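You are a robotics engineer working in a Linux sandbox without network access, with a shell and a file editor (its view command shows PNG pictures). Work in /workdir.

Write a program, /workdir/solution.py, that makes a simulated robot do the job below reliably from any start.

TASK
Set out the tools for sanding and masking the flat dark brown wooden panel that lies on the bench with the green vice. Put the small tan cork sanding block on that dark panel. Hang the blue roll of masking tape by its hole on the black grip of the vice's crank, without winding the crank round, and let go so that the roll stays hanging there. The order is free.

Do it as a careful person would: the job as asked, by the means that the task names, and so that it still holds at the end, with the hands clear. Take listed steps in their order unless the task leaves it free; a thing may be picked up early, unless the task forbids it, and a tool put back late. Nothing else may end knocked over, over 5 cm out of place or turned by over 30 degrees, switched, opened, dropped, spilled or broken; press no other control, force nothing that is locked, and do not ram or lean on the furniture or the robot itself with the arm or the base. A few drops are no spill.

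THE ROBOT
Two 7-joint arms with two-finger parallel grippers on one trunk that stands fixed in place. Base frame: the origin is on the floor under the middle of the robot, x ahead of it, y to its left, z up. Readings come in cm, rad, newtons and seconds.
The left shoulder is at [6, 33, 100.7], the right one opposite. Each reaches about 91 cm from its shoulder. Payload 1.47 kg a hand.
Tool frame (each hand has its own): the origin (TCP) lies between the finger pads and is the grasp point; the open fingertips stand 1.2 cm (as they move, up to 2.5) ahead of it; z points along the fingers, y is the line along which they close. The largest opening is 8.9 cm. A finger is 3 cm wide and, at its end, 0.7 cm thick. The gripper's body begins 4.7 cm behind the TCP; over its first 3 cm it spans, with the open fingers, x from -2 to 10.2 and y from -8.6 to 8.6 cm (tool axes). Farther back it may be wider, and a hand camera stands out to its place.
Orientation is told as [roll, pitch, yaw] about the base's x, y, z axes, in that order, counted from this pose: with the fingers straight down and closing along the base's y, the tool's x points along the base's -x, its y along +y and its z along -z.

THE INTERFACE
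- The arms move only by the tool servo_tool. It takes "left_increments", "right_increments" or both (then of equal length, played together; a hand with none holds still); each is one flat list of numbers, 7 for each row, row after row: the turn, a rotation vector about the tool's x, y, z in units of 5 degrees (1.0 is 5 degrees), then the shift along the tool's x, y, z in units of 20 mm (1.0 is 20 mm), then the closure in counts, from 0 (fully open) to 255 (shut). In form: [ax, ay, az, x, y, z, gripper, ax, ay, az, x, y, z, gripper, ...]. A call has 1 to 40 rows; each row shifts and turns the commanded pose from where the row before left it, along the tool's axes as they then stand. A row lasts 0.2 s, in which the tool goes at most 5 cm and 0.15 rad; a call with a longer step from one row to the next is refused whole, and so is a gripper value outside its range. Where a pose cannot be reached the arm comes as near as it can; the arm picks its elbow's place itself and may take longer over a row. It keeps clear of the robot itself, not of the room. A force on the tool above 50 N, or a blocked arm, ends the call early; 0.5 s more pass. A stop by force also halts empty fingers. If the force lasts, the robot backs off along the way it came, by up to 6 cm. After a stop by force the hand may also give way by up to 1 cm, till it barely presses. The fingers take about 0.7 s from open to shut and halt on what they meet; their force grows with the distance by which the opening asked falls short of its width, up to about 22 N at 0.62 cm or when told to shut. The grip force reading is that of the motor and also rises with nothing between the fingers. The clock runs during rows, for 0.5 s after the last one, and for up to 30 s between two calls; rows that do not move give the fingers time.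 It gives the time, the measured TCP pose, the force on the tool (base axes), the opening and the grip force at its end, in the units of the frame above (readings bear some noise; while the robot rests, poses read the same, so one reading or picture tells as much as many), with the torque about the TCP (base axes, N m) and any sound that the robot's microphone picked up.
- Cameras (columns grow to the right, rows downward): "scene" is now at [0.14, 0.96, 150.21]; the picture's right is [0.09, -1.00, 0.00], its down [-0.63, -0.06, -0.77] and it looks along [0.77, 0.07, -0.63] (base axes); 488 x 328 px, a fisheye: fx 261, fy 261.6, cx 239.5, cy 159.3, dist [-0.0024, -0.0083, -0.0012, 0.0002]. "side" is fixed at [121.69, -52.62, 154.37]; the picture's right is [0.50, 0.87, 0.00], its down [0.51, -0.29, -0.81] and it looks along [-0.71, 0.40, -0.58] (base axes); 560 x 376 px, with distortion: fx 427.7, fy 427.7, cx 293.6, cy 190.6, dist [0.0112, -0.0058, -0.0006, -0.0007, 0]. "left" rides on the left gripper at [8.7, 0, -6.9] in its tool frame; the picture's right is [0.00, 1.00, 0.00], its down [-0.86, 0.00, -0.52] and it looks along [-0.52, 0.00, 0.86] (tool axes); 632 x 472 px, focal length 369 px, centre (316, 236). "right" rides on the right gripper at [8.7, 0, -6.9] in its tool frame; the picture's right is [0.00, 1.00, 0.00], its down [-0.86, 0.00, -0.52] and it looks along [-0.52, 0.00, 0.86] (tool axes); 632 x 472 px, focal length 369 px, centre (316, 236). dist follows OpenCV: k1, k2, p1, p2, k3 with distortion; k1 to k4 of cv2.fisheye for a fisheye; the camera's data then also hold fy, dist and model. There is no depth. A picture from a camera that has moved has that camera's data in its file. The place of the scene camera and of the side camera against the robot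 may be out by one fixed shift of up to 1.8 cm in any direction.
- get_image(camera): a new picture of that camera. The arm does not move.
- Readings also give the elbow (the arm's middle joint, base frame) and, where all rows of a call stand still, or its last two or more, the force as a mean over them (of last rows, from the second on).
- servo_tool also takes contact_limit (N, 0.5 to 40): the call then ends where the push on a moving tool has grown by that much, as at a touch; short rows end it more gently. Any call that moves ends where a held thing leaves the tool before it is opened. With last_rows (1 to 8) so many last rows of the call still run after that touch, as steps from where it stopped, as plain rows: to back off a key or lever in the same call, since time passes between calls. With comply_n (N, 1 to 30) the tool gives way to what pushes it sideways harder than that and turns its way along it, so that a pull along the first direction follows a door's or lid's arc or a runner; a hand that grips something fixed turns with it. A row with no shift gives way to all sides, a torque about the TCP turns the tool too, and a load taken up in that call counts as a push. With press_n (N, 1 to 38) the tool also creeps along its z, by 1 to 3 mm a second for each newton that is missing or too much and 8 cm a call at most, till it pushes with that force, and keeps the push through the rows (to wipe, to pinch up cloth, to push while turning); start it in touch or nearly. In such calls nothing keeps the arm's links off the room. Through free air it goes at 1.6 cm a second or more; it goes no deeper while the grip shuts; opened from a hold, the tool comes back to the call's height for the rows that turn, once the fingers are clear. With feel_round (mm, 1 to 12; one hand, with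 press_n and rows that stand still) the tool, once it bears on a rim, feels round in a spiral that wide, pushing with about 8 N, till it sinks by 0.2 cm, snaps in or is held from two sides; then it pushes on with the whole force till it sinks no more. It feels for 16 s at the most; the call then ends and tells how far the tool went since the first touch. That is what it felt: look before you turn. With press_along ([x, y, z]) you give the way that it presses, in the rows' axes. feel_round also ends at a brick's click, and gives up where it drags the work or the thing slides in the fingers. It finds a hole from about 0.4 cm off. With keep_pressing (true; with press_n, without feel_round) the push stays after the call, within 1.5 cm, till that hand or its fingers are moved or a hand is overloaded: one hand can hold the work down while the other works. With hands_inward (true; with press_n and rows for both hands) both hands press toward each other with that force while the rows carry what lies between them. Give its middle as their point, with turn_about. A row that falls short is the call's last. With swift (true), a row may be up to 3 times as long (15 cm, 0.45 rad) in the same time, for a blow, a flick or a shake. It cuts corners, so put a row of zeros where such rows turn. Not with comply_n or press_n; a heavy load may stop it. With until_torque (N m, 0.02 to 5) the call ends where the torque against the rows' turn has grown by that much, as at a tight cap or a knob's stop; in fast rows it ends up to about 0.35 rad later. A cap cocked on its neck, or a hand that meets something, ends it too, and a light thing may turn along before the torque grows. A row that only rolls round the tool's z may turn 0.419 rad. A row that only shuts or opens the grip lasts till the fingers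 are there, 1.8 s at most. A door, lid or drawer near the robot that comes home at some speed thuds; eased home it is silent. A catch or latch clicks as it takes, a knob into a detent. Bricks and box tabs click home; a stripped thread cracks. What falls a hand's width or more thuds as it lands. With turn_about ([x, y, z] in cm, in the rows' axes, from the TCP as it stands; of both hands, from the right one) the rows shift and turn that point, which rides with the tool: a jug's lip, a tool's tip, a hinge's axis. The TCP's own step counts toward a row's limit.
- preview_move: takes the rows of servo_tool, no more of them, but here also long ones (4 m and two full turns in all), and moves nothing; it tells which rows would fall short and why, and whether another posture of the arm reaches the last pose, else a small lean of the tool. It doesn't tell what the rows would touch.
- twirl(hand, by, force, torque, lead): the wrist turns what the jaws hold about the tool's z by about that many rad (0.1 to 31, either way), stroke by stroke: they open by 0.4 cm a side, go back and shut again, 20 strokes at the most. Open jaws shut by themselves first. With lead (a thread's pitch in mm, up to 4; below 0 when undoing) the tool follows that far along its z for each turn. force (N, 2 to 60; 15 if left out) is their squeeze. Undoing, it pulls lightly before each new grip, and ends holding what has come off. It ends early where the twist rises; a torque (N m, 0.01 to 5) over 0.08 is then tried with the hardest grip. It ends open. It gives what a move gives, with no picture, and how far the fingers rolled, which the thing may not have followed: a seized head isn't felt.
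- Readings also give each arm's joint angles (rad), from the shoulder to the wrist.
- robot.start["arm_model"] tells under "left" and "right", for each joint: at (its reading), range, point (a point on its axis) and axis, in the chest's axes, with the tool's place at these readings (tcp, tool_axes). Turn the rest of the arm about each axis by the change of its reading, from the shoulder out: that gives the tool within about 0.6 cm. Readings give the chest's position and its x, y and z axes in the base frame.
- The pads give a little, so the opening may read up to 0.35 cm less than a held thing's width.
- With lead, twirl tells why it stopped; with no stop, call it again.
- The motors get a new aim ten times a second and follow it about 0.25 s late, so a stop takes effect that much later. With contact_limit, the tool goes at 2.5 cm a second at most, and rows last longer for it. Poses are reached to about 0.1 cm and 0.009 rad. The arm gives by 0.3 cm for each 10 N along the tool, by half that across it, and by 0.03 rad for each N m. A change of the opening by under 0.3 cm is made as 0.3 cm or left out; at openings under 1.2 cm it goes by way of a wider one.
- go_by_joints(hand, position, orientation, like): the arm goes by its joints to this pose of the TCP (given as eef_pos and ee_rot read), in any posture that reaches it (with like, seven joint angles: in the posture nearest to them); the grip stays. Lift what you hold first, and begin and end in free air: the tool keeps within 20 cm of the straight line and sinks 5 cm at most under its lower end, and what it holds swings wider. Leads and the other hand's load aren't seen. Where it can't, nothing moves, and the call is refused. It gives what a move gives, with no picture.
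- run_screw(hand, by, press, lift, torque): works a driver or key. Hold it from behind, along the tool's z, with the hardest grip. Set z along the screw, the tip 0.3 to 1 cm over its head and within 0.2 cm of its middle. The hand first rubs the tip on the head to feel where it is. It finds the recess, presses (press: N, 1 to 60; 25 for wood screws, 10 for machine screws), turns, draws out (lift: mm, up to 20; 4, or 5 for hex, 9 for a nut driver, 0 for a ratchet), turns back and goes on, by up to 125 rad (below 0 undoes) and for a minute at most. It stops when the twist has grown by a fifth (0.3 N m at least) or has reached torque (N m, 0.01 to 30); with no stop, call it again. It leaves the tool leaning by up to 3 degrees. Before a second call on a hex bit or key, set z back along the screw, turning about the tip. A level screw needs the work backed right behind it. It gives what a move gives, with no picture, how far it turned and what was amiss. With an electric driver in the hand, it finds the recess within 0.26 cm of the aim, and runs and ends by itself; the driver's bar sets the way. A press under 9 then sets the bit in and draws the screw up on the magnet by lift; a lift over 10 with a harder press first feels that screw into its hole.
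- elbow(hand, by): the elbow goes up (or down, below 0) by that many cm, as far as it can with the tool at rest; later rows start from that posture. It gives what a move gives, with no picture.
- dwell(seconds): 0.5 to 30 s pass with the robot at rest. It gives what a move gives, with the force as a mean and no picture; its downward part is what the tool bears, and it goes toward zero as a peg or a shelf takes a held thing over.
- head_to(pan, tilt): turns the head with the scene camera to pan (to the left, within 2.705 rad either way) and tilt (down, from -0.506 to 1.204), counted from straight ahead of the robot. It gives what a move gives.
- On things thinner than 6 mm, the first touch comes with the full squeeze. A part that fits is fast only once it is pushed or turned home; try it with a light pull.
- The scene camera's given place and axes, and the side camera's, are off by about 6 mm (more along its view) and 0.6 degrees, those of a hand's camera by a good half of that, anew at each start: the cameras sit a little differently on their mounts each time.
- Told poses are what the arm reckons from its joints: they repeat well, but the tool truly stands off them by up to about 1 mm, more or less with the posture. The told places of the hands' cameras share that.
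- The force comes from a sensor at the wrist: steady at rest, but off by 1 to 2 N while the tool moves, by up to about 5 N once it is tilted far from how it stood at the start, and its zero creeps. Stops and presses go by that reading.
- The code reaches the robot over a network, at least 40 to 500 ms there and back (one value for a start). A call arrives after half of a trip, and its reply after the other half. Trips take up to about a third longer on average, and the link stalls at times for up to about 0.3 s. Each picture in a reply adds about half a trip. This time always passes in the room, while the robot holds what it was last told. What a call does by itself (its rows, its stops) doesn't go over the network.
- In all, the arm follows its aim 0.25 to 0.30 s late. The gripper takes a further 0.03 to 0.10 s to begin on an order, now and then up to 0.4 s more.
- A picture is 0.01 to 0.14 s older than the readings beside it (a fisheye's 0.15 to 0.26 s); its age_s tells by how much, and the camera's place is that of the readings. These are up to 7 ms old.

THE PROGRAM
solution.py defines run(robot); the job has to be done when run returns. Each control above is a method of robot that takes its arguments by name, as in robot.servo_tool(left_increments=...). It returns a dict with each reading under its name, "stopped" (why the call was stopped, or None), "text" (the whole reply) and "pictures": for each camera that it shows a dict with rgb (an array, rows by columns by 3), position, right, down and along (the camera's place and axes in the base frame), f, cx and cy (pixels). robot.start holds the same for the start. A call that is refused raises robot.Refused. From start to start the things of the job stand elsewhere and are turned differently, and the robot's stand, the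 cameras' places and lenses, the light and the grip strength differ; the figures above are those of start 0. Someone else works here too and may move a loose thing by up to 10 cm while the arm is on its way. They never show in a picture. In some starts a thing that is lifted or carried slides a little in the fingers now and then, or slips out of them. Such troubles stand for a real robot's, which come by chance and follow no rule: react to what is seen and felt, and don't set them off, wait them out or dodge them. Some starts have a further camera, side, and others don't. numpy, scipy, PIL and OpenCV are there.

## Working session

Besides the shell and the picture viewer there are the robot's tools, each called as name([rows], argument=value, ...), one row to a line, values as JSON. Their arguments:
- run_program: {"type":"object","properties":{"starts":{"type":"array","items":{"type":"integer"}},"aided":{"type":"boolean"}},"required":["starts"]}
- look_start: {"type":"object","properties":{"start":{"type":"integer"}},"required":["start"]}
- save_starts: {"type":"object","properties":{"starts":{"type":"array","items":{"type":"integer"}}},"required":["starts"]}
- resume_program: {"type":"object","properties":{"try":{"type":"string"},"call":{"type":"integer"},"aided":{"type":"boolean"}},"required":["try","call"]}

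Start 0 reads:
clock: 0.0
left_eef_pos: [36.63, 13.73, 118.5]
left_ee_rot: [0.002, 0.002, -0.002]
left_ft_force: [0.0, 0.0, 0.0]
left_torque: [0.0, 0.0, 0.0]
left_width: 8.88
left_grasp_force: 0.1
left_joint angles: [1.147, -0.354, -0.431, 1.723, -0.148, 1.744, -2.428]
left_elbow: [5.7, 39.1, 129.79]
right_eef_pos: [33.44, -20.36, 116.8]
right_ee_rot: [-0.001, 0.0, 0.0]
right_ft_force: [0.0, 0.0, 0.0]
right_torque: [0.0, 0.0, 0.0]
right_width: 8.88
right_grasp_force: 0.0
right_joint angles: [1.176, -0.616, -0.449, 1.932, -0.258, 1.772, -2.391]
right_elbow: [3.09, -45.91, 127.3]
chest position: [0.0, 0.0, 100.69]
chest axes: [[1.0, 0.0, 0.0], [0.0, 1.0, 0.0], [0.0, 0.0, 1.0]]
head pan, tilt: [0.093, 0.688]
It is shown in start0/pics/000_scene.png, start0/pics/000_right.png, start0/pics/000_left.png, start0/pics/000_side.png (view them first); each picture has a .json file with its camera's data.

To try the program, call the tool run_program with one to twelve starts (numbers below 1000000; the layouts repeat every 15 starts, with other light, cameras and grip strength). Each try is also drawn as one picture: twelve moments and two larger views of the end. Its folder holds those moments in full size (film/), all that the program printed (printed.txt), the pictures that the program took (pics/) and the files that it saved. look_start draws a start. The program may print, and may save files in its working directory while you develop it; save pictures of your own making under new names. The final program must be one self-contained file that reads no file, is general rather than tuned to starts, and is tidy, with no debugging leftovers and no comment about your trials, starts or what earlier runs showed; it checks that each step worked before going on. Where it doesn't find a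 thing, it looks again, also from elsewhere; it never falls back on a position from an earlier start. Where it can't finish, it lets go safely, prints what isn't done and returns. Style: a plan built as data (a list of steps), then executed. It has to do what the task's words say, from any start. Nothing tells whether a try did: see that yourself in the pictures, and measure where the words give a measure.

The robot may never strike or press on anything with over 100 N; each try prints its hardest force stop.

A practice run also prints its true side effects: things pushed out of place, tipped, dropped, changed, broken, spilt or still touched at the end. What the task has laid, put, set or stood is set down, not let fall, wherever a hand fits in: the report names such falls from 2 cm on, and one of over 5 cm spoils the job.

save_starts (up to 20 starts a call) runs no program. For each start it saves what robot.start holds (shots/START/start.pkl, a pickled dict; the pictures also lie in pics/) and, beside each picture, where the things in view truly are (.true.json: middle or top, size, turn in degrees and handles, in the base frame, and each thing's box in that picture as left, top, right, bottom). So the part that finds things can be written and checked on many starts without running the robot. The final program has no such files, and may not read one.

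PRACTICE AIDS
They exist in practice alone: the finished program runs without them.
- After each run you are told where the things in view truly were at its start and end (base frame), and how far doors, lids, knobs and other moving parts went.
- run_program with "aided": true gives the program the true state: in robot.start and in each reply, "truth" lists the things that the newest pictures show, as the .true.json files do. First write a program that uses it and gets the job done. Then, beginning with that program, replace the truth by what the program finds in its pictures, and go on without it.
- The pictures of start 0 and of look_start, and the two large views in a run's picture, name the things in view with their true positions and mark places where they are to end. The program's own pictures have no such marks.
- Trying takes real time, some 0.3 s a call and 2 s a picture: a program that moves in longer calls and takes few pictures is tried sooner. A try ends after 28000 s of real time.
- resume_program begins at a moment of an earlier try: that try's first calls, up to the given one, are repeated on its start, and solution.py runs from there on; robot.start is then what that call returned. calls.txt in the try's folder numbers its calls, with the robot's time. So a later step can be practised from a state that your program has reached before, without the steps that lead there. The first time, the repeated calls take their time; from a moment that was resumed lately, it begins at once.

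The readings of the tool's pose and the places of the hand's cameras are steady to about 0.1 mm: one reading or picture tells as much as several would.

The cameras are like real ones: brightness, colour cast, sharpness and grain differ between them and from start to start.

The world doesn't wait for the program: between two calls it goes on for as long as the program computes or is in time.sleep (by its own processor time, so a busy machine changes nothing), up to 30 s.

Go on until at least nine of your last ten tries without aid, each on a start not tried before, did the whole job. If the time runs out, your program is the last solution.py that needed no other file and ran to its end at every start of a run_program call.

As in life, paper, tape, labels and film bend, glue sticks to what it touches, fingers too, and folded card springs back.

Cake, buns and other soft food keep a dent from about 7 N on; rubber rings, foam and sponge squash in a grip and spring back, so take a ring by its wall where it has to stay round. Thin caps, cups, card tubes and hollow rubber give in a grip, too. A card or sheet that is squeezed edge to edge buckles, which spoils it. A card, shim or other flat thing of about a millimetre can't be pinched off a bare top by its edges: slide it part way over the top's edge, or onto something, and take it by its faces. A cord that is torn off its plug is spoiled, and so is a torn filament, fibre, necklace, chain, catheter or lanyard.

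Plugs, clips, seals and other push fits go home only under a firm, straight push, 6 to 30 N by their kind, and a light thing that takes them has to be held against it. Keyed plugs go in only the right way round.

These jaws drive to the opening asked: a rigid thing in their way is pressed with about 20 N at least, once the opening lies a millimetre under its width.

```bash
cd /workdir; ls -laR . | head -50; cat start0/pics/*.json; nproc; free -g; python3 -c "import cv2, scipy, numpy; print(cv2.__version__, scipy.__version__, numpy.__version__)"; pip list 2>/dev/null
```

```text
.:
total 16
drwxr-xr-x  4 agent agent 4096 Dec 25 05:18 .
drwxr-xr-x 22 root  root  4096 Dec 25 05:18 ..
drwxr-xr-x  2 agent agent 4096 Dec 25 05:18 pics
drwxr-xr-x  3 agent agent 4096 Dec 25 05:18 start0

./pics:
total 8
drwxr-xr-x 2 agent agent 4096 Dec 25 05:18 .
drwxr-xr-x 4 agent agent 4096 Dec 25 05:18 ..

./start0:
total 12
drwxr-xr-x 3 agent agent 4096 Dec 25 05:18 .
drwxr-xr-x 4 agent agent 4096 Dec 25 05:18 ..
drwxr-xr-x 2 agent agent 4096 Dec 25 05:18 pics

./start0/pics:
total 1376
drwxr-xr-x 2 agent agent   4096 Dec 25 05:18 .
drwxr-xr-x 3 agent agent   4096 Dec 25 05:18 ..
-rw-r--r-- 1 agent agent    193 Jan  1  1970 000_left.json
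-rw-r--r-- 1 agent agent 422293 Jan  1  1970 000_left.png
-rw-r--r-- 1 agent agent    190 Jan  1  1970 000_right.json
-rw-r--r-- 1 agent agent 416348 Jan  1  1970 000_right.png
-rw-r--r-- 1 agent agent    271 Jan  1  1970 000_scene.json
-rw-r--r-- 1 agent agent 224434 Jan  1  1970 000_scene.png
-rw-r--r-- 1 agent agent    276 Jan  1  1970 000_side.json
-rw-r--r-- 1 agent agent 311662 Jan  1  1970 000_side.png
{"position": [28.04, 13.64, 125.48], "right": [0.0019, 1.0, 0.0008], "down": [0.8572, -0.0021, 0.515], "along": [0.5149, -0.0003, -0.8572], "f": 369.2, "cx": 316.0, "cy": 236.0, "age_s": 0.029}{"position": [24.78, -20.4, 123.71], "right": [0.0009, 1.0, -0.0015], "down": [0.857, -0.0, 0.5154], "along": [0.5153, -0.0018, -0.857], "f": 369.2, "cx": 316.0, "cy": 236.0, "age_s": 0.025}{"position": [0.14, 0.96, 150.21], "right": [0.0924, -0.9957, 0.0], "down": [-0.632, -0.0586, -0.7728], "along": [0.7695, 0.0714, -0.6347], "f": 261.0, "cx": 239.5, "cy": 159.3, "fy": 261.6, "dist": [-0.0024, -0.0083, -0.0012, 0.0002], "model": "fisheye", "age_s": 0.198}{"position": [121.69, -52.62, 154.37], "right": [0.496, 0.8683, 0.0], "down": [0.5066, -0.2894, -0.8121], "along": [-0.7052, 0.4028, -0.5835], "f": 427.7, "cx": 293.6, "cy": 190.6, "fy": 427.7, "dist": [0.0112, -0.0058, -0.0006, -0.0007, 0], "model": "radial", "age_s": 0.053}2
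               total        used        free      shared  buff/cache   available
Mem:               3           0           3           0           0           3
Swap:              0           0           0
4.12.0 1.16.1 2.3.5
```

View /workdir/start0/pics/000_scene.png

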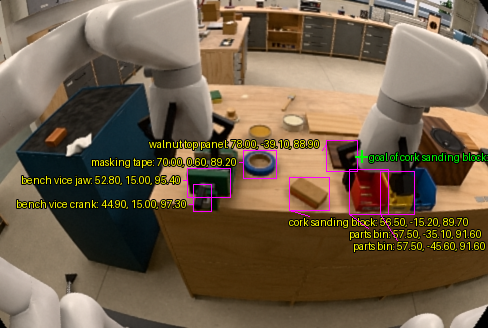

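View /workdir/start0/pics/000_right.png

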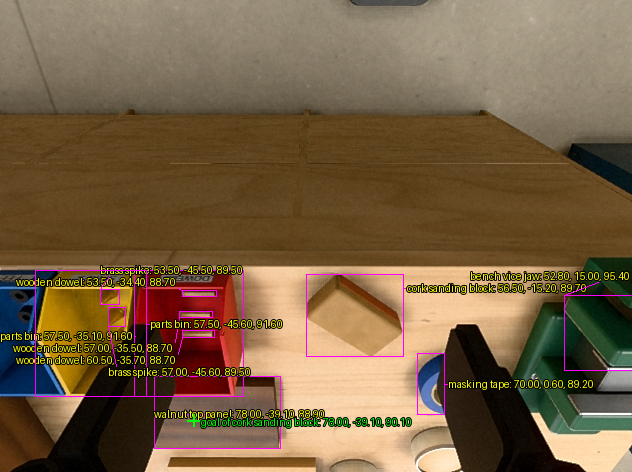

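View /workdir/start0/pics/000_left.png

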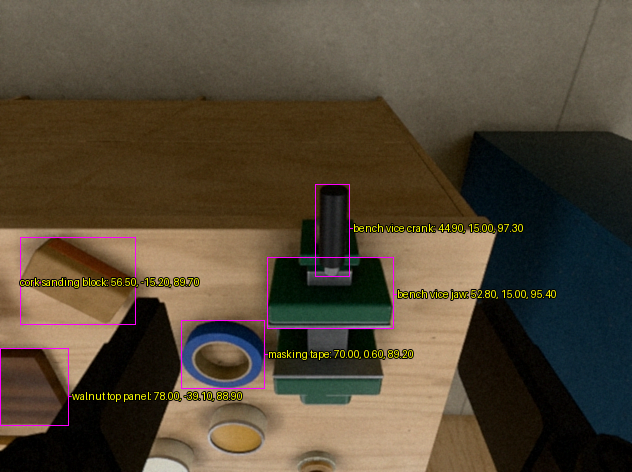

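View /workdir/start0/pics/000_side.png

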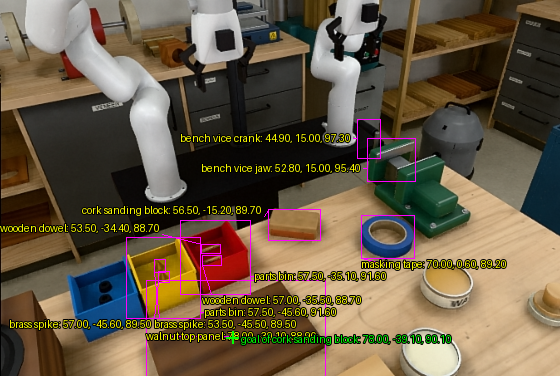

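save_starts(starts=[0,1,2,3,4,5,6,7,8,9,10,11,12,13,14])

```text
shots/0: start.pkl, pics/000_scene.true.json, pics/000_right.true.json, pics/000_left.true.json, pics/000_side.true.json
shots/1: start.pkl, pics/000_scene.true.json, pics/000_right.true.json, pics/000_left.true.json, pics/000_side.true.json
shots/2: start.pkl, pics/000_scene.true.json, pics/000_right.true.json, pics/000_left.true.json, pics/000_side.true.json
shots/3: start.pkl, pics/000_scene.true.json, pics/000_right.true.json, pics/000_left.true.json, pics/000_side.true.json
shots/4: start.pkl, pics/000_scene.true.json, pics/000_right.true.json, pics/000_left.true.json, pics/000_side.true.json
shots/5: start.pkl, pics/000_scene.true.json, pics/000_right.true.json, pics/000_left.true.json, pics/000_side.true.json
shots/6: start.pkl, pics/000_scene.true.json, pics/000_right.true.json, pics/000_left.true.json, pics/000_side.true.json
shots/7: start.pkl, pics/000_scene.true.json, pics/000_right.true.json, pics/000_left.true.json, pics/000_side.true.json
shots/8: start.pkl, pics/000_scene.true.json, pics/000_right.true.json, pics/000_left.true.json, pics/000_side.true.json
shots/9: start.pkl, pics/000_scene.true.json, pics/000_right.true.json, pics/000_left.true.json, pics/000_side.true.json
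shots/10: start.pkl, pics/000_scene.true.json, pics/000_right.true.json, pics/000_left.true.json, pics/000_side.true.json
shots/11: start.pkl, pics/000_scene.true.json, pics/000_right.true.json, pics/000_left.true.json, pics/000_side.true.json
shots/12: start.pkl, pics/000_scene.true.json, pics/000_right.true.json, pics/000_left.true.json, pics/000_side.true.json
shots/13: start.pkl, pics/000_scene.true.json, pics/000_right.true.json, pics/000_left.true.json, pics/000_side.true.json
shots/14: start.pkl, pics/000_scene.true.json, pics/000_right.true.json, pics/000_left.true.json, pics/000_side.true.json
```

```bash
cd /workdir; ls -R shots/0; cat shots/0/pics/000_scene.true.json; echo; cat shots/0/pics/000_side.true.json; python3 -c "
import pickle
d=pickle.load(open('shots/0/start.pkl','rb'))
for k,v in d.items():
    if k=='pictures':
        for c,p in v.items(): print(c,{a:(b if a!='rgb' else b.shape) for a,b in p.items()})
    else: print(k,repr(v))
"
```

```text
shots/0:
pics
start.pkl

shots/0/pics:
000_left.json
000_left.png
000_left.true.json
000_right.json
000_right.png
000_right.true.json
000_scene.json
000_scene.png
000_scene.true.json
000_side.json
000_side.png
000_side.true.json
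{"time_s": 0.0, "things": [{"name": "cork sanding block", "centre": [56.5, -15.2, 89.7], "size": [6.2, 11.0, 3.4], "yaw": 141.0, "tilt": 0, "foot_top_z": [88.0, 91.4], "box": [289, 177, 329, 210]}, {"name": "walnut top panel", "centre": [78.0, -39.1, 88.9], "size": [26.0, 16.0, 1.8], "yaw": -90.0, "tilt": 0, "foot_top_z": [88.0, 89.8], "box": [326, 140, 357, 171]}, {"name": "masking tape", "centre": [70.0, 0.6, 89.2], "size": [11.2, 11.2, 2.5], "yaw": -54.0, "tilt": 0, "foot_top_z": [88.0, 90.5], "box": [243, 150, 276, 178]}, {"name": "bench vice crank", "centre": [44.9, 15.0, 97.3], "handles": [[42.5, 15.0, 100.0]], "moves": "turns", "axis": [1.0, 0.0, 0.0], "pivot": [47.0, 15.0, 93.2], "now": 0.0, "shut_open": [0.0, 2400.0], "box": [193, 184, 211, 211]}, {"name": "bench vice jaw", "centre": [52.8, 15.0, 95.4], "moves": "slides", "axis": [1.0, 0.0, 0.0], "now": 0.0, "shut_open": [0.0, 6.0], "box": [187, 168, 230, 197]}, {"name": "wooden dowel", "centre": [53.5, -34.4, 88.7], "size": [4.0, 0.7, 0.8], "yaw": -90.0, "tilt": 0, "foot_top_z": [88.3, 89.1]}, {"name": "parts bin", "centre": [57.5, -35.1, 91.6], "size": [9.8, 14.0, 7.2], "yaw": -90.0, "tilt": 0, "foot_top_z": [88.0, 95.2], "box": [349, 169, 388, 214]}, {"name": "wooden dowel", "centre": [57.0, -35.5, 88.7], "size": [4.0, 0.7, 0.8], "yaw": -90.0, "tilt": 0, "foot_top_z": [88.3, 89.1]}, {"name": "wooden dowel", "centre": [60.5, -35.7, 88.7], "size": [4.0, 0.7, 0.8], "yaw": -90.0, "tilt": 0, "foot_top_z": [88.3, 89.1]}, {"name": "brass spike", "centre": [53.5, -45.5, 89.5], "size": [2.0, 2.0, 2.4], "yaw": -90.0, "tilt": 0, "foot_top_z": [88.3, 90.7]}, {"name": "parts bin", "centre": [57.5, -45.6, 91.6], "size": [9.8, 14.0, 7.2], "yaw": -90.0, "tilt": 0, "foot_top_z": [88.0, 95.2], "box": [380, 171, 414, 214]}, {"name":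 "brass spike", "centre": [57.0, -45.6, 89.5], "size": [2.0, 2.0, 2.4], "yaw": -90.0, "tilt": 0, "foot_top_z": [88.3, 90.7]}]}
{"time_s": 0.0, "things": [{"name": "cork sanding block", "centre": [56.5, -15.2, 89.7], "size": [6.2, 11.0, 3.4], "yaw": 141.0, "tilt": 0, "foot_top_z": [88.0, 91.4], "box": [268, 209, 320, 240]}, {"name": "walnut top panel", "centre": [78.0, -39.1, 88.9], "size": [26.0, 16.0, 1.8], "yaw": -90.0, "tilt": 0, "foot_top_z": [88.0, 89.8], "box": [146, 280, 325, 387]}, {"name": "masking tape", "centre": [70.0, 0.6, 89.2], "size": [11.2, 11.2, 2.5], "yaw": -54.0, "tilt": 0, "foot_top_z": [88.0, 90.5], "box": [361, 215, 414, 258]}, {"name": "bench vice crank", "centre": [44.9, 15.0, 97.3], "handles": [[42.5, 15.0, 100.0]], "moves": "turns", "axis": [1.0, 0.0, 0.0], "pivot": [47.0, 15.0, 93.2], "now": 0.0, "shut_open": [0.0, 2400.0], "box": [357, 119, 380, 158]}, {"name": "bench vice jaw", "centre": [52.8, 15.0, 95.4], "moves": "slides", "axis": [1.0, 0.0, 0.0], "now": 0.0, "shut_open": [0.0, 6.0], "box": [367, 138, 415, 181]}, {"name": "wooden dowel", "centre": [53.5, -34.4, 88.7], "size": [4.0, 0.7, 0.8], "yaw": -90.0, "tilt": 0, "foot_top_z": [88.3, 89.1], "box": [201, 244, 220, 253]}, {"name": "parts bin", "centre": [57.5, -35.1, 91.6], "size": [9.8, 14.0, 7.2], "yaw": -90.0, "tilt": 0, "foot_top_z": [88.0, 95.2], "box": [180, 220, 250, 294]}, {"name": "wooden dowel", "centre": [57.0, -35.5, 88.7], "size": [4.0, 0.7, 0.8], "yaw": -90.0, "tilt": 0, "foot_top_z": [88.3, 89.1], "box": [202, 255, 221, 265]}, {"name": "wooden dowel", "centre": [60.5, -35.7, 88.7], "size": [4.0, 0.7, 0.8], "yaw": -90.0, "tilt": 0, "foot_top_z": [88.3, 89.1]}, {"name": "brass spike", "centre": [53.5, -45.5, 89.5], "size": [2.0, 2.0, 2.4], "yaw": -90.0, "tilt": 0, "foot_top_z":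 [88.3, 90.7], "box": [154, 259, 165, 272]}, {"name": "parts bin", "centre": [57.5, -45.6, 91.6], "size": [9.8, 14.0, 7.2], "yaw": -90.0, "tilt": 0, "foot_top_z": [88.0, 95.2], "box": [126, 237, 200, 318]}, {"name": "brass spike", "centre": [57.0, -45.6, 89.5], "size": [2.0, 2.0, 2.4], "yaw": -90.0, "tilt": 0, "foot_top_z": [88.3, 90.7], "box": [158, 271, 169, 282]}]}stopped None
text 'clock: 0.0\nleft_eef_pos: [36.63, 13.73, 118.5]\nleft_ee_rot: [0.002, 0.002, -0.002]\nleft_ft_force: [0.0, 0.0, 0.0]\nleft_torque: [0.0, 0.0, 0.0]\nleft_width: 8.88\nleft_grasp_force: 0.1\nleft_joint angles: [1.147, -0.354, -0.431, 1.723, -0.148, 1.744, -2.428]\nleft_elbow: [5.7, 39.1, 129.79]\nright_eef_pos: [33.44, -20.36, 116.8]\nright_ee_rot: [-0.001, 0.0, 0.0]\nright_ft_force: [0.0, 0.0, 0.0]\nright_torque: [0.0, 0.0, 0.0]\nright_width: 8.88\nright_grasp_force: 0.0\nright_joint angles: [1.176, -0.616, -0.449, 1.932, -0.258, 1.772, -2.391]\nright_elbow: [3.09, -45.91, 127.3]\nchest position: [0.0, 0.0, 100.69]\nchest axes: [[1.0, 0.0, 0.0], [0.0, 1.0, 0.0], [0.0, 0.0, 1.0]]\nhead pan, tilt: [0.093, 0.688]'
clock 0.0
left_eef_pos [36.63, 13.73, 118.5]
left_ee_rot [0.002, 0.002, -0.002]
left_ft_force [0.0, 0.0, 0.0]
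left_torque [0.0, 0.0, 0.0]
left_width 8.88
left_grasp_force 0.1
left_joint angles [1.147, -0.354, -0.431, 1.723, -0.148, 1.744, -2.428]
left_elbow [5.7, 39.1, 129.79]
right_eef_pos [33.44, -20.36, 116.8]
right_ee_rot [-0.001, 0.0, 0.0]
right_ft_force [0.0, 0.0, 0.0]
right_torque [0.0, 0.0, 0.0]
right_width 8.88
right_grasp_force 0.0
right_joint angles [1.176, -0.616, -0.449, 1.932, -0.258, 1.772, -2.391]
right_elbow [3.09, -45.91, 127.3]
chest position [0.0, 0.0, 100.69]
chest axes [[1.0, 0.0, 0.0], [0.0, 1.0, 0.0], [0.0, 0.0, 1.0]]
head pan, tilt [0.093, 0.688]
scene {'position': array([1.4000e-01, 9.6000e-01, 1.5021e+02]), 'right': array([ 0.0924, -0.9957,  0.    ]), 'down': array([-0.632 , -0.0586, -0.7728]), 'along': array([ 0.7695,  0.0714, -0.6347]), 'f': 261.0, 'cx': 239.5, 'cy': 159.3, 'fy': 261.6, 'dist': array([-0.0024, -0.0083, -0.0012,  0.0002]), 'model': 'fisheye', 'age_s': 0.198, 'rgb': (328, 488, 3)}
right {'position': array([ 24.78, -20.4 , 123.71]), 'right': array([ 9.0e-04,  1.0e+00, -1.5e-03]), 'down': array([ 0.857 , -0.    ,  0.5154]), 'along': array([ 0.5153, -0.0018, -0.857 ]), 'f': 369.2, 'cx': 316.0, 'cy': 236.0, 'age_s': 0.025, 'rgb': (472, 632, 3)}
left {'position': array([ 28.04,  13.64, 125.48]), 'right': array([1.9e-03, 1.0e+00, 8.0e-04]), 'down': array([ 0.8572, -0.0021,  0.515 ]), 'along': array([ 5.149e-01, -3.000e-04, -8.572e-01]), 'f': 369.2, 'cx': 316.0, 'cy': 236.0, 'age_s': 0.029, 'rgb': (472, 632, 3)}
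side {'position': array([121.69, -52.62, 154.37]), 'right': array([0.496 , 0.8683, 0.    ]), 'down': array([ 0.5066, -0.2894, -0.8121]), 'along': array([-0.7052,  0.4028, -0.5835]), 'f': 427.7, 'cx': 293.6, 'cy': 190.6, 'fy': 427.7, 'dist': array([ 0.0112, -0.0058, -0.0006, -0.0007,  0.    ]), 'model': 'radial', 'age_s': 0.053, 'rgb': (376, 560, 3)}
arm_model {'left': {'at': [1.14755, -0.35465, -0.43127, 1.72316, -0.148, 1.74289, -2.42793], 'range': [[-3.05433, 3.05433], [-2.02458, 2.05949], [-3.05433, 3.05433], [-0.05236, 3.15905], [-3.05433, 3.05433], [-1.65806, 3.10669], [-3.05433, 3.05433]], 'point': [[6.0, 33.0, 0.0], [6.0, 33.0, 0.0], [1.82, 42.28, 27.48], [5.66, 39.1, 29.13], [30.92, 18.69, 42.49], [30.92, 18.69, 42.49], [36.65, 13.72, 32.78]], 'axis': [[0.0, 0.0, -1.0], [0.9117, 0.4108, 0.0], [0.1427, -0.3166, -0.9378], [0.6672, 0.7306, -0.1452], [-0.7443, 0.646, -0.1695], [0.6555, 0.7552, 0.0002], [0.0012, -0.0013, 1.0]], 'slides': [False, False, False, False, False, False, False], 'tcp': [36.63, 13.74, 17.8], 'tool_axes': [[-1.0, 0.0012, 0.0012], [0.0012, 1.0, 0.0013], [-0.0012, 0.0013, -1.0]]}, 'right': {'at': [1.17565, -0.61593, -0.44785, 1.93243, -0.25831, 1.77168, -2.39162], 'range': [[-3.05433, 3.05433], [-2.02458, 2.05949], [-3.05433, 3.05433], [-0.05236, 3.15905], [-3.05433, 3.05433], [-1.65806, 3.10669], [-3.05433, 3.05433]], 'point': [[6.0, -33.0, 0.0], [6.0, -33.0, 0.0], [-0.52, -48.62, 23.92], [3.07, -45.93, 26.65], [27.9, -25.52, 40.79], [27.9, -25.52, 40.79], [33.45, -20.35, 31.08]], 'axis': [[0.0, 0.0, 1.0], [-0.923, 0.3849, 0.0], [-0.2224, -0.5332, 0.8162], [-0.6959, 0.6732, 0.2502], [0.7174, 0.6679, 0.1983], [-0.6814, 0.7319, -0.0001], [-0.0009, -0.001, -1.0]], 'slides': [False, False, False, False, False, False, False], 'tcp': [33.44, -20.36, 16.1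], 'tool_axes': [[-1.0, 0.0003, 0.0009], [0.0003, 1.0, -0.001], [-0.0009, -0.001, -1.0]]}}
```

```bash
cd /workdir; cat > summ.py <<'E'
import pickle,json,glob,sys,os
def truth(s):
    T={}
    for f in glob.glob(f'shots/{s}/pics/*.true.json'):
        for t in json.load(open(f))['things']:
            T[(t['name'],tuple(t['centre']))]=t
    return list(T.values())
if __name__=='__main__':
  for s in map(int,sys.argv[1:]):
    d=pickle.load(open(f'shots/{s}/start.pkl','rb'))
    print('==',s,list(d['pictures']),d['left_eef_pos'],d['right_eef_pos'],d['chest position'],d['head pan, tilt'], d['pictures']['scene']['position'],[p['rgb'].shape[:2] for p in d['pictures'].values()])
    for t in sorted(truth(s),key=lambda t:t['name']):
        if t['name'] in('wooden dowel','brass spike'): continue
        print('   ',{k:v for k,v in t.items() if k not in('box','moves','tilt','shut_open')})
E
python3 summ.py $(seq 0 14)
```

```text
== 0 ['scene', 'right', 'left', 'side'] [36.63, 13.73, 118.5] [33.44, -20.36, 116.8] [0.0, 0.0, 100.69] [0.093, 0.688] [1.4000e-01 9.6000e-01 1.5021e+02] [(328, 488), (472, 632), (472, 632), (376, 560)]
    {'name': 'bench vice crank', 'centre': [44.9, 15.0, 97.3], 'handles': [[42.5, 15.0, 100.0]], 'axis': [1.0, 0.0, 0.0], 'pivot': [47.0, 15.0, 93.2], 'now': 0.0}
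    {'name': 'bench vice jaw', 'centre': [52.8, 15.0, 95.4], 'axis': [1.0, 0.0, 0.0], 'now': 0.0}
    {'name': 'cork sanding block', 'centre': [56.5, -15.2, 89.7], 'size': [6.2, 11.0, 3.4], 'yaw': 141.0, 'foot_top_z': [88.0, 91.4]}
    {'name': 'masking tape', 'centre': [70.0, 0.6, 89.2], 'size': [11.2, 11.2, 2.5], 'yaw': -54.0, 'foot_top_z': [88.0, 90.5]}
    {'name': 'parts bin', 'centre': [57.5, -35.1, 91.6], 'size': [9.8, 14.0, 7.2], 'yaw': -90.0, 'foot_top_z': [88.0, 95.2]}
    {'name': 'parts bin', 'centre': [57.5, -45.6, 91.6], 'size': [9.8, 14.0, 7.2], 'yaw': -90.0, 'foot_top_z': [88.0, 95.2]}
    {'name': 'walnut top panel', 'centre': [78.0, -39.1, 88.9], 'size': [26.0, 16.0, 1.8], 'yaw': -90.0, 'foot_top_z': [88.0, 89.8]}
== 1 ['scene', 'right', 'left', 'side'] [37.5, 11.37, 109.05] [34.4, -18.69, 119.1] [0.01, 0.02, 100.7] [-0.346, 1.133] [ -3.52  -2.4  146.25] [(328, 488), (472, 632), (472, 632), (376, 560)]
    {'name': 'bench vice crank', 'centre': [44.9, 20.0, 97.3], 'handles': [[42.5, 20.0, 100.0]], 'axis': [1.0, 0.0, 0.0], 'pivot': [47.0, 20.0, 93.2], 'now': 0.0}
    {'name': 'bench vice jaw', 'centre': [52.8, 20.0, 95.4], 'axis': [1.0, 0.0, 0.0], 'now': 0.0}
    {'name': 'cork sanding block', 'centre': [79.8, -7.1, 89.7], 'size': [6.2, 11.0, 3.4], 'yaw': -121.0, 'foot_top_z': [88.0, 91.4]}
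    {'name': 'masking tape', 'centre': [59.7, -7.9, 89.2], 'size': [11.2, 11.2, 2.5], 'yaw': 103.0, 'foot_top_z': [88.0, 90.5]}
    {'name': 'parts bin', 'centre': [57.5, -27.3, 91.6], 'size': [9.8, 14.0, 7.2], 'yaw': -90.0, 'foot_top_z': [88.0, 95.2]}
    {'name': 'parts bin', 'centre': [57.5, -37.8, 91.6], 'size': [9.8, 14.0, 7.2], 'yaw': -90.0, 'foot_top_z': [88.0, 95.2]}
    {'name': 'walnut top panel', 'centre': [77.4, -30.4, 88.9], 'size': [26.0, 16.0, 1.8], 'yaw': 76.0, 'foot_top_z': [88.0, 89.8]}
== 2 ['scene', 'right', 'left', 'side'] [37.44, 11.51, 119.21] [34.36, -18.76, 115.79] [-0.01, 0.01, 100.71] [-0.206, 0.435] [  0.94  -2.33 152.98] [(328, 488), (472, 632), (472, 632), (376, 560)]
    {'name': 'bench vice crank', 'centre': [49.9, 10.0, 97.3], 'handles': [[47.5, 10.0, 100.0]], 'axis': [1.0, 0.0, 0.0], 'pivot': [52.0, 10.0, 93.2], 'now': 0.0}
    {'name': 'bench vice jaw', 'centre': [57.8, 10.0, 95.4], 'axis': [1.0, 0.0, 0.0], 'now': 0.0}
    {'name': 'cork sanding block', 'centre': [87.4, -14.3, 89.7], 'size': [6.2, 11.0, 3.4], 'yaw': -67.0, 'foot_top_z': [88.0, 91.4]}
    {'name': 'masking tape', 'centre': [65.8, -13.9, 89.2], 'size': [11.2, 11.2, 2.5], 'yaw': 20.0, 'foot_top_z': [88.0, 90.5]}
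    {'name': 'parts bin', 'centre': [62.5, -39.3, 91.6], 'size': [9.8, 14.0, 7.2], 'yaw': -90.0, 'foot_top_z': [88.0, 95.2]}
    {'name': 'walnut top panel', 'centre': [80.2, -37.7, 88.9], 'size': [26.0, 16.0, 1.8], 'yaw': 87.0, 'foot_top_z': [88.0, 89.8]}
== 3 ['scene', 'right', 'left', 'side'] [37.91, 9.82, 115.3] [40.12, -23.07, 109.3] [-0.0, -0.0, 100.69] [0.042, 0.513] [  0.94   0.47 152.09] [(328, 488), (472, 632), (472, 632), (376, 560)]
    {'name': 'bench vice crank', 'centre': [49.9, 15.0, 97.3], 'handles': [[47.5, 15.0, 100.0]], 'axis': [1.0, 0.0, 0.0], 'pivot': [52.0, 15.0, 93.2], 'now': 0.0}
    {'name': 'bench vice jaw', 'centre': [57.8, 15.0, 95.4], 'axis': [1.0, 0.0, 0.0], 'now': 0.0}
    {'name': 'cork sanding block', 'centre': [84.7, -14.6, 89.7], 'size': [6.2, 11.0, 3.4], 'yaw': -124.0, 'foot_top_z': [88.0, 91.4]}
    {'name': 'masking tape', 'centre': [68.2, 2.0, 89.2], 'size': [11.2, 11.2, 2.5], 'yaw': 87.0, 'foot_top_z': [88.0, 90.5]}
    {'name': 'parts bin', 'centre': [62.5, -31.9, 91.6], 'size': [9.8, 14.0, 7.2], 'yaw': -90.0, 'foot_top_z': [88.0, 95.2]}
    {'name': 'parts bin', 'centre': [62.5, -42.4, 91.6], 'size': [9.8, 14.0, 7.2], 'yaw': -90.0, 'foot_top_z': [88.0, 95.2]}
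    {'name': 'parts bin', 'centre': [62.5, -52.9, 91.6], 'size': [9.8, 14.0, 7.2], 'yaw': -90.0, 'foot_top_z': [88.0, 95.2]}
    {'name': 'rubber foot', 'centre': [58.5, -52.9, 88.8], 'size': [2.4, 2.4, 1.1], 'yaw': -90.0, 'foot_top_z': [88.3, 89.4]}
    {'name': 'rubber foot', 'centre': [62.0, -53.5, 88.8], 'size': [2.4, 2.4, 1.1], 'yaw': -90.0, 'foot_top_z': [88.3, 89.4]}
    {'name': 'walnut top panel', 'centre': [86.4, -44.7, 88.9], 'size': [26.0, 16.0, 1.8], 'yaw': 93.0, 'foot_top_z': [88.0, 89.8]}
== 4 ['scene', 'right', 'left', 'side'] [38.99, -4.02, 106.95] [33.66, -45.88, 113.79] [-0.01, -0.0, 100.69] [-0.831, 0.429] [ -2.51  -8.41 153.03] [(328, 488), (472, 632), (472, 632), (376, 560)]
    {'name': 'bench vice crank', 'centre': [49.4, -21.1, 97.3], 'handles': [[47.7, -19.4, 100.0]], 'axis': [0.71, -0.71, 0.0], 'pivot': [50.9, -22.6, 93.2], 'now': 0.0}
    {'name': 'bench vice jaw', 'centre': [55.0, -26.7, 95.4], 'axis': [0.71, -0.71, 0.0], 'now': 0.0}
    {'name': 'cork sanding block', 'centre': [65.8, -61.2, 89.7], 'size': [6.2, 11.0, 3.4], 'yaw': 4.0, 'foot_top_z': [88.0, 91.4]}
    {'name': 'masking tape', 'centre': [52.2, -44.3, 89.2], 'size': [11.2, 11.2, 2.5], 'yaw': -55.0, 'foot_top_z': [88.0, 90.5]}
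    {'name': 'parts bin', 'centre': [30.0, -58.4, 91.6], 'size': [9.8, 14.0, 7.2], 'yaw': -135.0, 'foot_top_z': [88.0, 95.2]}
    {'name': 'parts bin', 'centre': [22.6, -65.8, 91.6], 'size': [9.8, 14.0, 7.2], 'yaw': -135.0, 'foot_top_z': [88.0, 95.2]}
    {'name': 'parts bin', 'centre': [15.1, -73.3, 91.6], 'size': [9.8, 14.0, 7.2], 'yaw': -135.0, 'foot_top_z': [88.0, 95.2]}
    {'name': 'rubber foot', 'centre': [12.3, -70.4, 88.8], 'size': [2.4, 2.4, 1.1], 'yaw': -135.0, 'foot_top_z': [88.3, 89.4]}
    {'name': 'rubber foot', 'centre': [14.4, -73.3, 88.8], 'size': [2.4, 2.4, 1.1], 'yaw': -135.0, 'foot_top_z': [88.3, 89.4]}
    {'name': 'walnut top panel', 'centre': [32.5, -84.7, 88.9], 'size': [26.0, 16.0, 1.8], 'yaw': -124.0, 'foot_top_z': [88.0, 89.8]}
== 5 ['scene', 'right', 'left', 'side'] [36.41, 14.46, 114.62] [35.98, -15.4, 114.85] [-0.01, 0.01, 100.7] [0.354, 0.482] [  0.35   3.9  152.45] [(328, 488), (472, 632), (472, 632), (376, 560)]
    {'name': 'bench vice crank', 'centre': [44.9, 20.0, 97.3], 'handles': [[42.5, 20.0, 100.0]], 'axis': [1.0, 0.0, 0.0], 'pivot': [47.0, 20.0, 93.2], 'now': 0.0}
    {'name': 'bench vice jaw', 'centre': [52.8, 20.0, 95.4], 'axis': [1.0, 0.0, 0.0], 'now': 0.0}
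    {'name': 'cork sanding block', 'centre': [82.1, 2.7, 89.7], 'size': [6.2, 11.0, 3.4], 'yaw': 79.0, 'foot_top_z': [88.0, 91.4]}
    {'name': 'masking tape', 'centre': [59.2, -3.6, 89.2], 'size': [11.2, 11.2, 2.5], 'yaw': 62.0, 'foot_top_z': [88.0, 90.5]}
    {'name': 'parts bin', 'centre': [57.5, -18.2, 91.6], 'size': [9.8, 14.0, 7.2], 'yaw': -90.0, 'foot_top_z': [88.0, 95.2]}
    {'name': 'parts bin', 'centre': [57.5, -28.7, 91.6], 'size': [9.8, 14.0, 7.2], 'yaw': -90.0, 'foot_top_z': [88.0, 95.2]}
    {'name': 'parts bin', 'centre': [57.5, -39.2, 91.6], 'size': [9.8, 14.0, 7.2], 'yaw': -90.0, 'foot_top_z': [88.0, 95.2]}
    {'name': 'rubber foot', 'centre': [53.5, -39.2, 88.8], 'size': [2.4, 2.4, 1.1], 'yaw': -90.0, 'foot_top_z': [88.3, 89.4]}
    {'name': 'rubber foot', 'centre': [57.0, -39.8, 88.8], 'size': [2.4, 2.4, 1.1], 'yaw': -90.0, 'foot_top_z': [88.3, 89.4]}
    {'name': 'walnut top panel', 'centre': [78.7, -16.8, 88.9], 'size': [26.0, 16.0, 1.8], 'yaw': 96.0, 'foot_top_z': [88.0, 89.8]}
== 6 ['scene', 'right', 'left', 'side'] [35.51, 16.43, 111.93] [36.18, -14.94, 110.59] [-0.01, 0.01, 100.68] [0.248, 0.468] [  0.75   2.78 152.59] [(328, 488), (472, 632), (472, 632), (376, 560)]
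    {'name': 'bench vice crank', 'centre': [44.9, 15.0, 97.3], 'handles': [[42.5, 15.0, 100.0]], 'axis': [1.0, 0.0, 0.0], 'pivot': [47.0, 15.0, 93.2], 'now': 0.0}
    {'name': 'bench vice jaw', 'centre': [52.8, 15.0, 95.4], 'axis': [1.0, 0.0, 0.0], 'now': 0.0}
    {'name': 'cork sanding block', 'centre': [76.1, 4.3, 89.7], 'size': [6.2, 11.0, 3.4], 'yaw': -60.0, 'foot_top_z': [88.0, 91.4]}
    {'name': 'masking tape', 'centre': [60.5, -3.4, 89.2], 'size': [11.2, 11.2, 2.5], 'yaw': 138.0, 'foot_top_z': [88.0, 90.5]}
    {'name': 'parts bin', 'centre': [57.5, -19.2, 91.6], 'size': [9.8, 14.0, 7.2], 'yaw': -90.0, 'foot_top_z': [88.0, 95.2]}
    {'name': 'parts bin', 'centre': [57.5, -29.7, 91.6], 'size': [9.8, 14.0, 7.2], 'yaw': -90.0, 'foot_top_z': [88.0, 95.2]}
    {'name': 'parts bin', 'centre': [57.5, -40.2, 91.6], 'size': [9.8, 14.0, 7.2], 'yaw': -90.0, 'foot_top_z': [88.0, 95.2]}
    {'name': 'rubber foot', 'centre': [53.5, -40.2, 88.8], 'size': [2.4, 2.4, 1.1], 'yaw': -90.0, 'foot_top_z': [88.3, 89.4]}
    {'name': 'rubber foot', 'centre': [57.0, -40.8, 88.8], 'size': [2.4, 2.4, 1.1], 'yaw': -90.0, 'foot_top_z': [88.3, 89.4]}
    {'name': 'walnut top panel', 'centre': [80.8, -17.9, 88.9], 'size': [26.0, 16.0, 1.8], 'yaw': 95.0, 'foot_top_z': [88.0, 89.8]}
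== 7 ['scene', 'right', 'left', 'side'] [36.84, 13.18, 109.16] [33.56, -20.2, 114.89] [0.0, 0.0, 100.69] [-0.344, 0.717] [ -0.58  -3.44 149.91] [(328, 488), (472, 632), (472, 632), (376, 560)]
    {'name': 'bench vice crank', 'centre': [44.9, 15.0, 97.3], 'handles': [[42.5, 15.0, 100.0]], 'axis': [1.0, 0.0, 0.0], 'pivot': [47.0, 15.0, 93.2], 'now': 0.0}
    {'name': 'bench vice jaw', 'centre': [52.8, 15.0, 95.4], 'axis': [1.0, 0.0, 0.0], 'now': 0.0}
    {'name': 'cork sanding block', 'centre': [74.5, -4.4, 89.7], 'size': [6.2, 11.0, 3.4], 'yaw': -86.0, 'foot_top_z': [88.0, 91.4]}
    {'name': 'masking tape', 'centre': [54.2, -11.2, 89.2], 'size': [11.2, 11.2, 2.5], 'yaw': 93.0, 'foot_top_z': [88.0, 90.5]}
    {'name': 'parts bin', 'centre': [57.5, -32.0, 91.6], 'size': [9.8, 14.0, 7.2], 'yaw': -90.0, 'foot_top_z': [88.0, 95.2]}
    {'name': 'parts bin', 'centre': [57.5, -42.5, 91.6], 'size': [9.8, 14.0, 7.2], 'yaw': -90.0, 'foot_top_z': [88.0, 95.2]}
    {'name': 'walnut top panel', 'centre': [77.9, -48.7, 88.9], 'size': [26.0, 16.0, 1.8], 'yaw': 77.0, 'foot_top_z': [88.0, 89.8]}
== 8 ['scene', 'right', 'left', 'side'] [38.91, 4.35, 106.99] [30.64, -24.45, 118.74] [0.01, 0.01, 100.71] [0.112, 0.845] [ -0.83   1.05 148.63] [(328, 488), (472, 632), (472, 632), (376, 560)]
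    {'name': 'bench vice crank', 'centre': [44.9, 10.0, 97.3], 'handles': [[42.5, 10.0, 100.0]], 'axis': [1.0, 0.0, 0.0], 'pivot': [47.0, 10.0, 93.2], 'now': 0.0}
    {'name': 'bench vice jaw', 'centre': [52.8, 10.0, 95.4], 'axis': [1.0, 0.0, 0.0], 'now': 0.0}
    {'name': 'cork sanding block', 'centre': [81.1, -23.8, 89.7], 'size': [6.2, 11.0, 3.4], 'yaw': 94.0, 'foot_top_z': [88.0, 91.4]}
    {'name': 'masking tape', 'centre': [58.6, -14.6, 89.2], 'size': [11.2, 11.2, 2.5], 'yaw': -41.0, 'foot_top_z': [88.0, 90.5]}
    {'name': 'parts bin', 'centre': [57.5, -30.1, 91.6], 'size': [9.8, 14.0, 7.2], 'yaw': -90.0, 'foot_top_z': [88.0, 95.2]}
    {'name': 'parts bin', 'centre': [57.5, -40.6, 91.6], 'size': [9.8, 14.0, 7.2], 'yaw': -90.0, 'foot_top_z': [88.0, 95.2]}
    {'name': 'walnut top panel', 'centre': [80.1, -47.0, 88.9], 'size': [26.0, 16.0, 1.8], 'yaw': 93.0, 'foot_top_z': [88.0, 89.8]}
== 9 ['scene', 'right', 'left', 'side'] [41.89, 19.71, 112.63] [35.53, -16.41, 115.61] [0.01, 0.01, 100.71] [0.405, 0.424] [  0.29   4.5  153.1 ] [(328, 488), (472, 632), (472, 632), (376, 560)]
    {'name': 'bench vice crank', 'centre': [44.9, 20.0, 97.3], 'handles': [[42.5, 20.0, 100.0]], 'axis': [1.0, 0.0, 0.0], 'pivot': [47.0, 20.0, 93.2], 'now': 0.0}
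    {'name': 'bench vice jaw', 'centre': [52.8, 20.0, 95.4], 'axis': [1.0, 0.0, 0.0], 'now': 0.0}
    {'name': 'cork sanding block', 'centre': [82.7, -7.0, 89.7], 'size': [6.2, 11.0, 3.4], 'yaw': 106.0, 'foot_top_z': [88.0, 91.4]}
    {'name': 'masking tape', 'centre': [65.7, 6.5, 89.2], 'size': [11.2, 11.2, 2.5], 'yaw': 142.0, 'foot_top_z': [88.0, 90.5]}
    {'name': 'parts bin', 'centre': [62.0, -24.0, 91.6], 'size': [9.8, 14.0, 7.2], 'yaw': -90.0, 'foot_top_z': [88.0, 95.2]}
    {'name': 'parts bin', 'centre': [62.0, -34.5, 91.6], 'size': [9.8, 14.0, 7.2], 'yaw': -90.0, 'foot_top_z': [88.0, 95.2]}
    {'name': 'walnut top panel', 'centre': [82.5, -28.0, 88.9], 'size': [26.0, 16.0, 1.8], 'yaw': -90.0, 'foot_top_z': [88.0, 89.8]}
== 10 ['scene', 'right', 'left', 'side'] [38.04, 9.31, 119.13] [34.16, -19.05, 119.81] [-0.01, -0.01, 100.71] [-0.014, 1.002] [-1.9600e+00 -1.2000e-01  1.4725e+02] [(328, 488), (472, 632), (472, 632), (376, 560)]
    {'name': 'bench vice crank', 'centre': [44.9, 15.0, 97.3], 'handles': [[42.5, 15.0, 100.0]], 'axis': [1.0, 0.0, 0.0], 'pivot': [47.0, 15.0, 93.2], 'now': 0.0}
    {'name': 'bench vice jaw', 'centre': [52.8, 15.0, 95.4], 'axis': [1.0, 0.0, 0.0], 'now': 0.0}
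    {'name': 'cork sanding block', 'centre': [93.1, -12.4, 89.7], 'size': [6.2, 11.0, 3.4], 'yaw': 98.0, 'foot_top_z': [88.0, 91.4]}
    {'name': 'masking tape', 'centre': [68.8, -9.4, 89.2], 'size': [11.2, 11.2, 2.5], 'yaw': -133.0, 'foot_top_z': [88.0, 90.5]}
    {'name': 'parts bin', 'centre': [57.5, -24.4, 91.6], 'size': [9.8, 14.0, 7.2], 'yaw': -90.0, 'foot_top_z': [88.0, 95.2]}
    {'name': 'parts bin', 'centre': [57.5, -34.9, 91.6], 'size': [9.8, 14.0, 7.2], 'yaw': -90.0, 'foot_top_z': [88.0, 95.2]}
    {'name': 'walnut top panel', 'centre': [77.1, -33.6, 88.9], 'size': [26.0, 16.0, 1.8], 'yaw': 99.0, 'foot_top_z': [88.0, 89.8]}
== 11 ['scene', 'right', 'left', 'side'] [34.22, 19.04, 111.73] [36.68, -13.62, 109.58] [-0.0, -0.02, 100.7] [-0.176, 0.873] [ -1.11  -1.61 148.38] [(328, 488), (472, 632), (472, 632), (376, 560)]
    {'name': 'bench vice crank', 'centre': [49.9, 20.0, 97.3], 'handles': [[47.5, 20.0, 100.0]], 'axis': [1.0, 0.0, 0.0], 'pivot': [52.0, 20.0, 93.2], 'now': 0.0}
    {'name': 'bench vice jaw', 'centre': [57.8, 20.0, 95.4], 'axis': [1.0, 0.0, 0.0], 'now': 0.0}
    {'name': 'cork sanding block', 'centre': [82.1, -0.5, 89.7], 'size': [6.2, 11.0, 3.4], 'yaw': -70.0, 'foot_top_z': [88.0, 91.4]}
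    {'name': 'masking tape', 'centre': [65.3, -2.9, 89.2], 'size': [11.2, 11.2, 2.5], 'yaw': 115.0, 'foot_top_z': [88.0, 90.5]}
    {'name': 'parts bin', 'centre': [62.5, -19.2, 91.6], 'size': [9.8, 14.0, 7.2], 'yaw': -90.0, 'foot_top_z': [88.0, 95.2]}
    {'name': 'parts bin', 'centre': [62.5, -29.7, 91.6], 'size': [9.8, 14.0, 7.2], 'yaw': -90.0, 'foot_top_z': [88.0, 95.2]}
    {'name': 'parts bin', 'centre': [62.5, -40.2, 91.6], 'size': [9.8, 14.0, 7.2], 'yaw': -90.0, 'foot_top_z': [88.0, 95.2]}
    {'name': 'rubber foot', 'centre': [58.5, -40.2, 88.8], 'size': [2.4, 2.4, 1.1], 'yaw': -90.0, 'foot_top_z': [88.3, 89.4]}
    {'name': 'rubber foot', 'centre': [62.0, -40.8, 88.8], 'size': [2.4, 2.4, 1.1], 'yaw': -90.0, 'foot_top_z': [88.3, 89.4]}
    {'name': 'walnut top panel', 'centre': [84.7, -20.2, 88.9], 'size': [26.0, 16.0, 1.8], 'yaw': -89.0, 'foot_top_z': [88.0, 89.8]}
== 12 ['scene', 'right', 'left', 'side'] [34.18, 19.08, 114.97] [38.37, -7.84, 110.57] [0.0, 0.01, 100.7] [-0.246, 0.84] [ -1.03  -2.31 148.68] [(328, 488), (472, 632), (472, 632), (376, 560)]
    {'name': 'bench vice crank', 'centre': [44.9, 20.0, 97.3], 'handles': [[42.5, 20.0, 100.0]], 'axis': [1.0, 0.0, 0.0], 'pivot': [47.0, 20.0, 93.2], 'now': 0.0}
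    {'name': 'bench vice jaw', 'centre': [52.8, 20.0, 95.4], 'axis': [1.0, 0.0, 0.0], 'now': 0.0}
    {'name': 'cork sanding block', 'centre': [74.7, 4.2, 89.7], 'size': [6.2, 11.0, 3.4], 'yaw': 97.0, 'foot_top_z': [88.0, 91.4]}
    {'name': 'masking tape', 'centre': [56.1, 6.7, 89.2], 'size': [11.2, 11.2, 2.5], 'yaw': -95.0, 'foot_top_z': [88.0, 90.5]}
    {'name': 'parts bin', 'centre': [57.5, -16.9, 91.6], 'size': [9.8, 14.0, 7.2], 'yaw': -90.0, 'foot_top_z': [88.0, 95.2]}
    {'name': 'parts bin', 'centre': [57.5, -27.4, 91.6], 'size': [9.8, 14.0, 7.2], 'yaw': -90.0, 'foot_top_z': [88.0, 95.2]}
    {'name': 'parts bin', 'centre': [57.5, -37.9, 91.6], 'size': [9.8, 14.0, 7.2], 'yaw': -90.0, 'foot_top_z': [88.0, 95.2]}
    {'name': 'rubber foot', 'centre': [53.5, -37.9, 88.8], 'size': [2.4, 2.4, 1.1], 'yaw': -90.0, 'foot_top_z': [88.3, 89.4]}
    {'name': 'rubber foot', 'centre': [57.0, -38.5, 88.8], 'size': [2.4, 2.4, 1.1], 'yaw': -90.0, 'foot_top_z': [88.3, 89.4]}
    {'name': 'walnut top panel', 'centre': [77.0, -19.1, 88.9], 'size': [26.0, 16.0, 1.8], 'yaw': -105.0, 'foot_top_z': [88.0, 89.8]}
== 13 ['scene', 'right', 'left', 'side'] [36.3, 14.65, 110.89] [36.68, -13.53, 113.44] [0.0, 0.01, 100.7] [0.134, 0.445] [  1.05   1.51 152.86] [(328, 488), (472, 632), (472, 632), (376, 560)]
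    {'name': 'bench vice crank', 'centre': [49.9, 15.0, 97.3], 'handles': [[47.5, 15.0, 100.0]], 'axis': [1.0, 0.0, 0.0], 'pivot': [52.0, 15.0, 93.2], 'now': 0.0}
    {'name': 'bench vice jaw', 'centre': [57.8, 15.0, 95.4], 'axis': [1.0, 0.0, 0.0], 'now': 0.0}
    {'name': 'cork sanding block', 'centre': [90.0, -7.4, 89.7], 'size': [6.2, 11.0, 3.4], 'yaw': -86.0, 'foot_top_z': [88.0, 91.4]}
    {'name': 'masking tape', 'centre': [67.0, -1.1, 89.2], 'size': [11.2, 11.2, 2.5], 'yaw': 4.0, 'foot_top_z': [88.0, 90.5]}
    {'name': 'parts bin', 'centre': [62.5, -20.7, 91.6], 'size': [9.8, 14.0, 7.2], 'yaw': -90.0, 'foot_top_z': [88.0, 95.2]}
    {'name': 'parts bin', 'centre': [62.5, -31.2, 91.6], 'size': [9.8, 14.0, 7.2], 'yaw': -90.0, 'foot_top_z': [88.0, 95.2]}
    {'name': 'rubber foot', 'centre': [58.5, -41.7, 88.8], 'size': [2.4, 2.4, 1.1], 'yaw': -90.0, 'foot_top_z': [88.3, 89.4]}
    {'name': 'walnut top panel', 'centre': [84.3, -30.4, 88.9], 'size': [26.0, 16.0, 1.8], 'yaw': 74.0, 'foot_top_z': [88.0, 89.8]}
== 14 ['scene', 'right', 'left', 'side'] [31.72, -4.69, 114.95] [35.85, -42.27, 114.17] [0.01, 0.01, 100.69] [-0.569, 0.438] [ -0.63  -6.14 152.93] [(328, 488), (472, 632), (472, 632), (376, 560)]
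    {'name': 'bench vice crank', 'centre': [49.4, -21.1, 97.3], 'handles': [[47.7, -19.4, 100.0]], 'axis': [0.71, -0.71, 0.0], 'pivot': [50.9, -22.6, 93.2], 'now': 0.0}
    {'name': 'bench vice jaw', 'centre': [55.0, -26.7, 95.4], 'axis': [0.71, -0.71, 0.0], 'now': 0.0}
    {'name': 'cork sanding block', 'centre': [53.3, -65.6, 89.7], 'size': [6.2, 11.0, 3.4], 'yaw': -35.0, 'foot_top_z': [88.0, 91.4]}
    {'name': 'masking tape', 'centre': [44.2, -47.9, 89.2], 'size': [11.2, 11.2, 2.5], 'yaw': 69.0, 'foot_top_z': [88.0, 90.5]}
    {'name': 'parts bin', 'centre': [25.2, -63.2, 91.6], 'size': [9.8, 14.0, 7.2], 'yaw': -135.0, 'foot_top_z': [88.0, 95.2]}
    {'name': 'parts bin', 'centre': [17.7, -70.6, 91.6], 'size': [9.8, 14.0, 7.2], 'yaw': -135.0, 'foot_top_z': [88.0, 95.2]}
    {'name': 'walnut top panel', 'centre': [33.8, -84.7, 88.9], 'size': [26.0, 16.0, 1.8], 'yaw': -153.0, 'foot_top_z': [88.0, 89.8]}
```

```bash
cd /workdir; mkdir -p v; cat > mont.py <<'E'
import pickle,sys,numpy as np,cv2
def mont(ims,cols,w,h,labels=None):
    rows=(len(ims)+cols-1)//cols
    M=np.zeros((rows*h,cols*w,3),np.uint8)
    for i,im in enumerate(ims):
        r=cv2.resize(im,(w,h),interpolation=cv2.INTER_AREA if im.shape[1]>w else cv2.INTER_CUBIC)
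        if labels: cv2.putText(r,str(labels[i]),(4,18),0,0.6,(255,255,0),2)
        M[i//cols*h:(i//cols+1)*h,i%cols*w:(i%cols+1)*w]=r
    return M
if __name__=='__main__':
    cam=sys.argv[1]; out=sys.argv[2]; S=list(map(int,sys.argv[3:]))
    ims=[];L=[]
    for s in S:
        d=pickle.load(open(f'shots/{s}/start.pkl','rb'))
        if cam in d['pictures']: ims.append(d['pictures'][cam]['rgb']);L.append(s)
    cv2.imwrite(out,mont(ims,3,600,410,L)[...,::-1])
E
python3 mont.py scene v/a.png 0 1 2 3 4 5 6 7 8;python3 mont.py scene v/b.png 9 10 11 12 13 14; python3 mont.py side v/c.png 0 1 2 3 4 5 6 7 8
```

```text
(no output)
```

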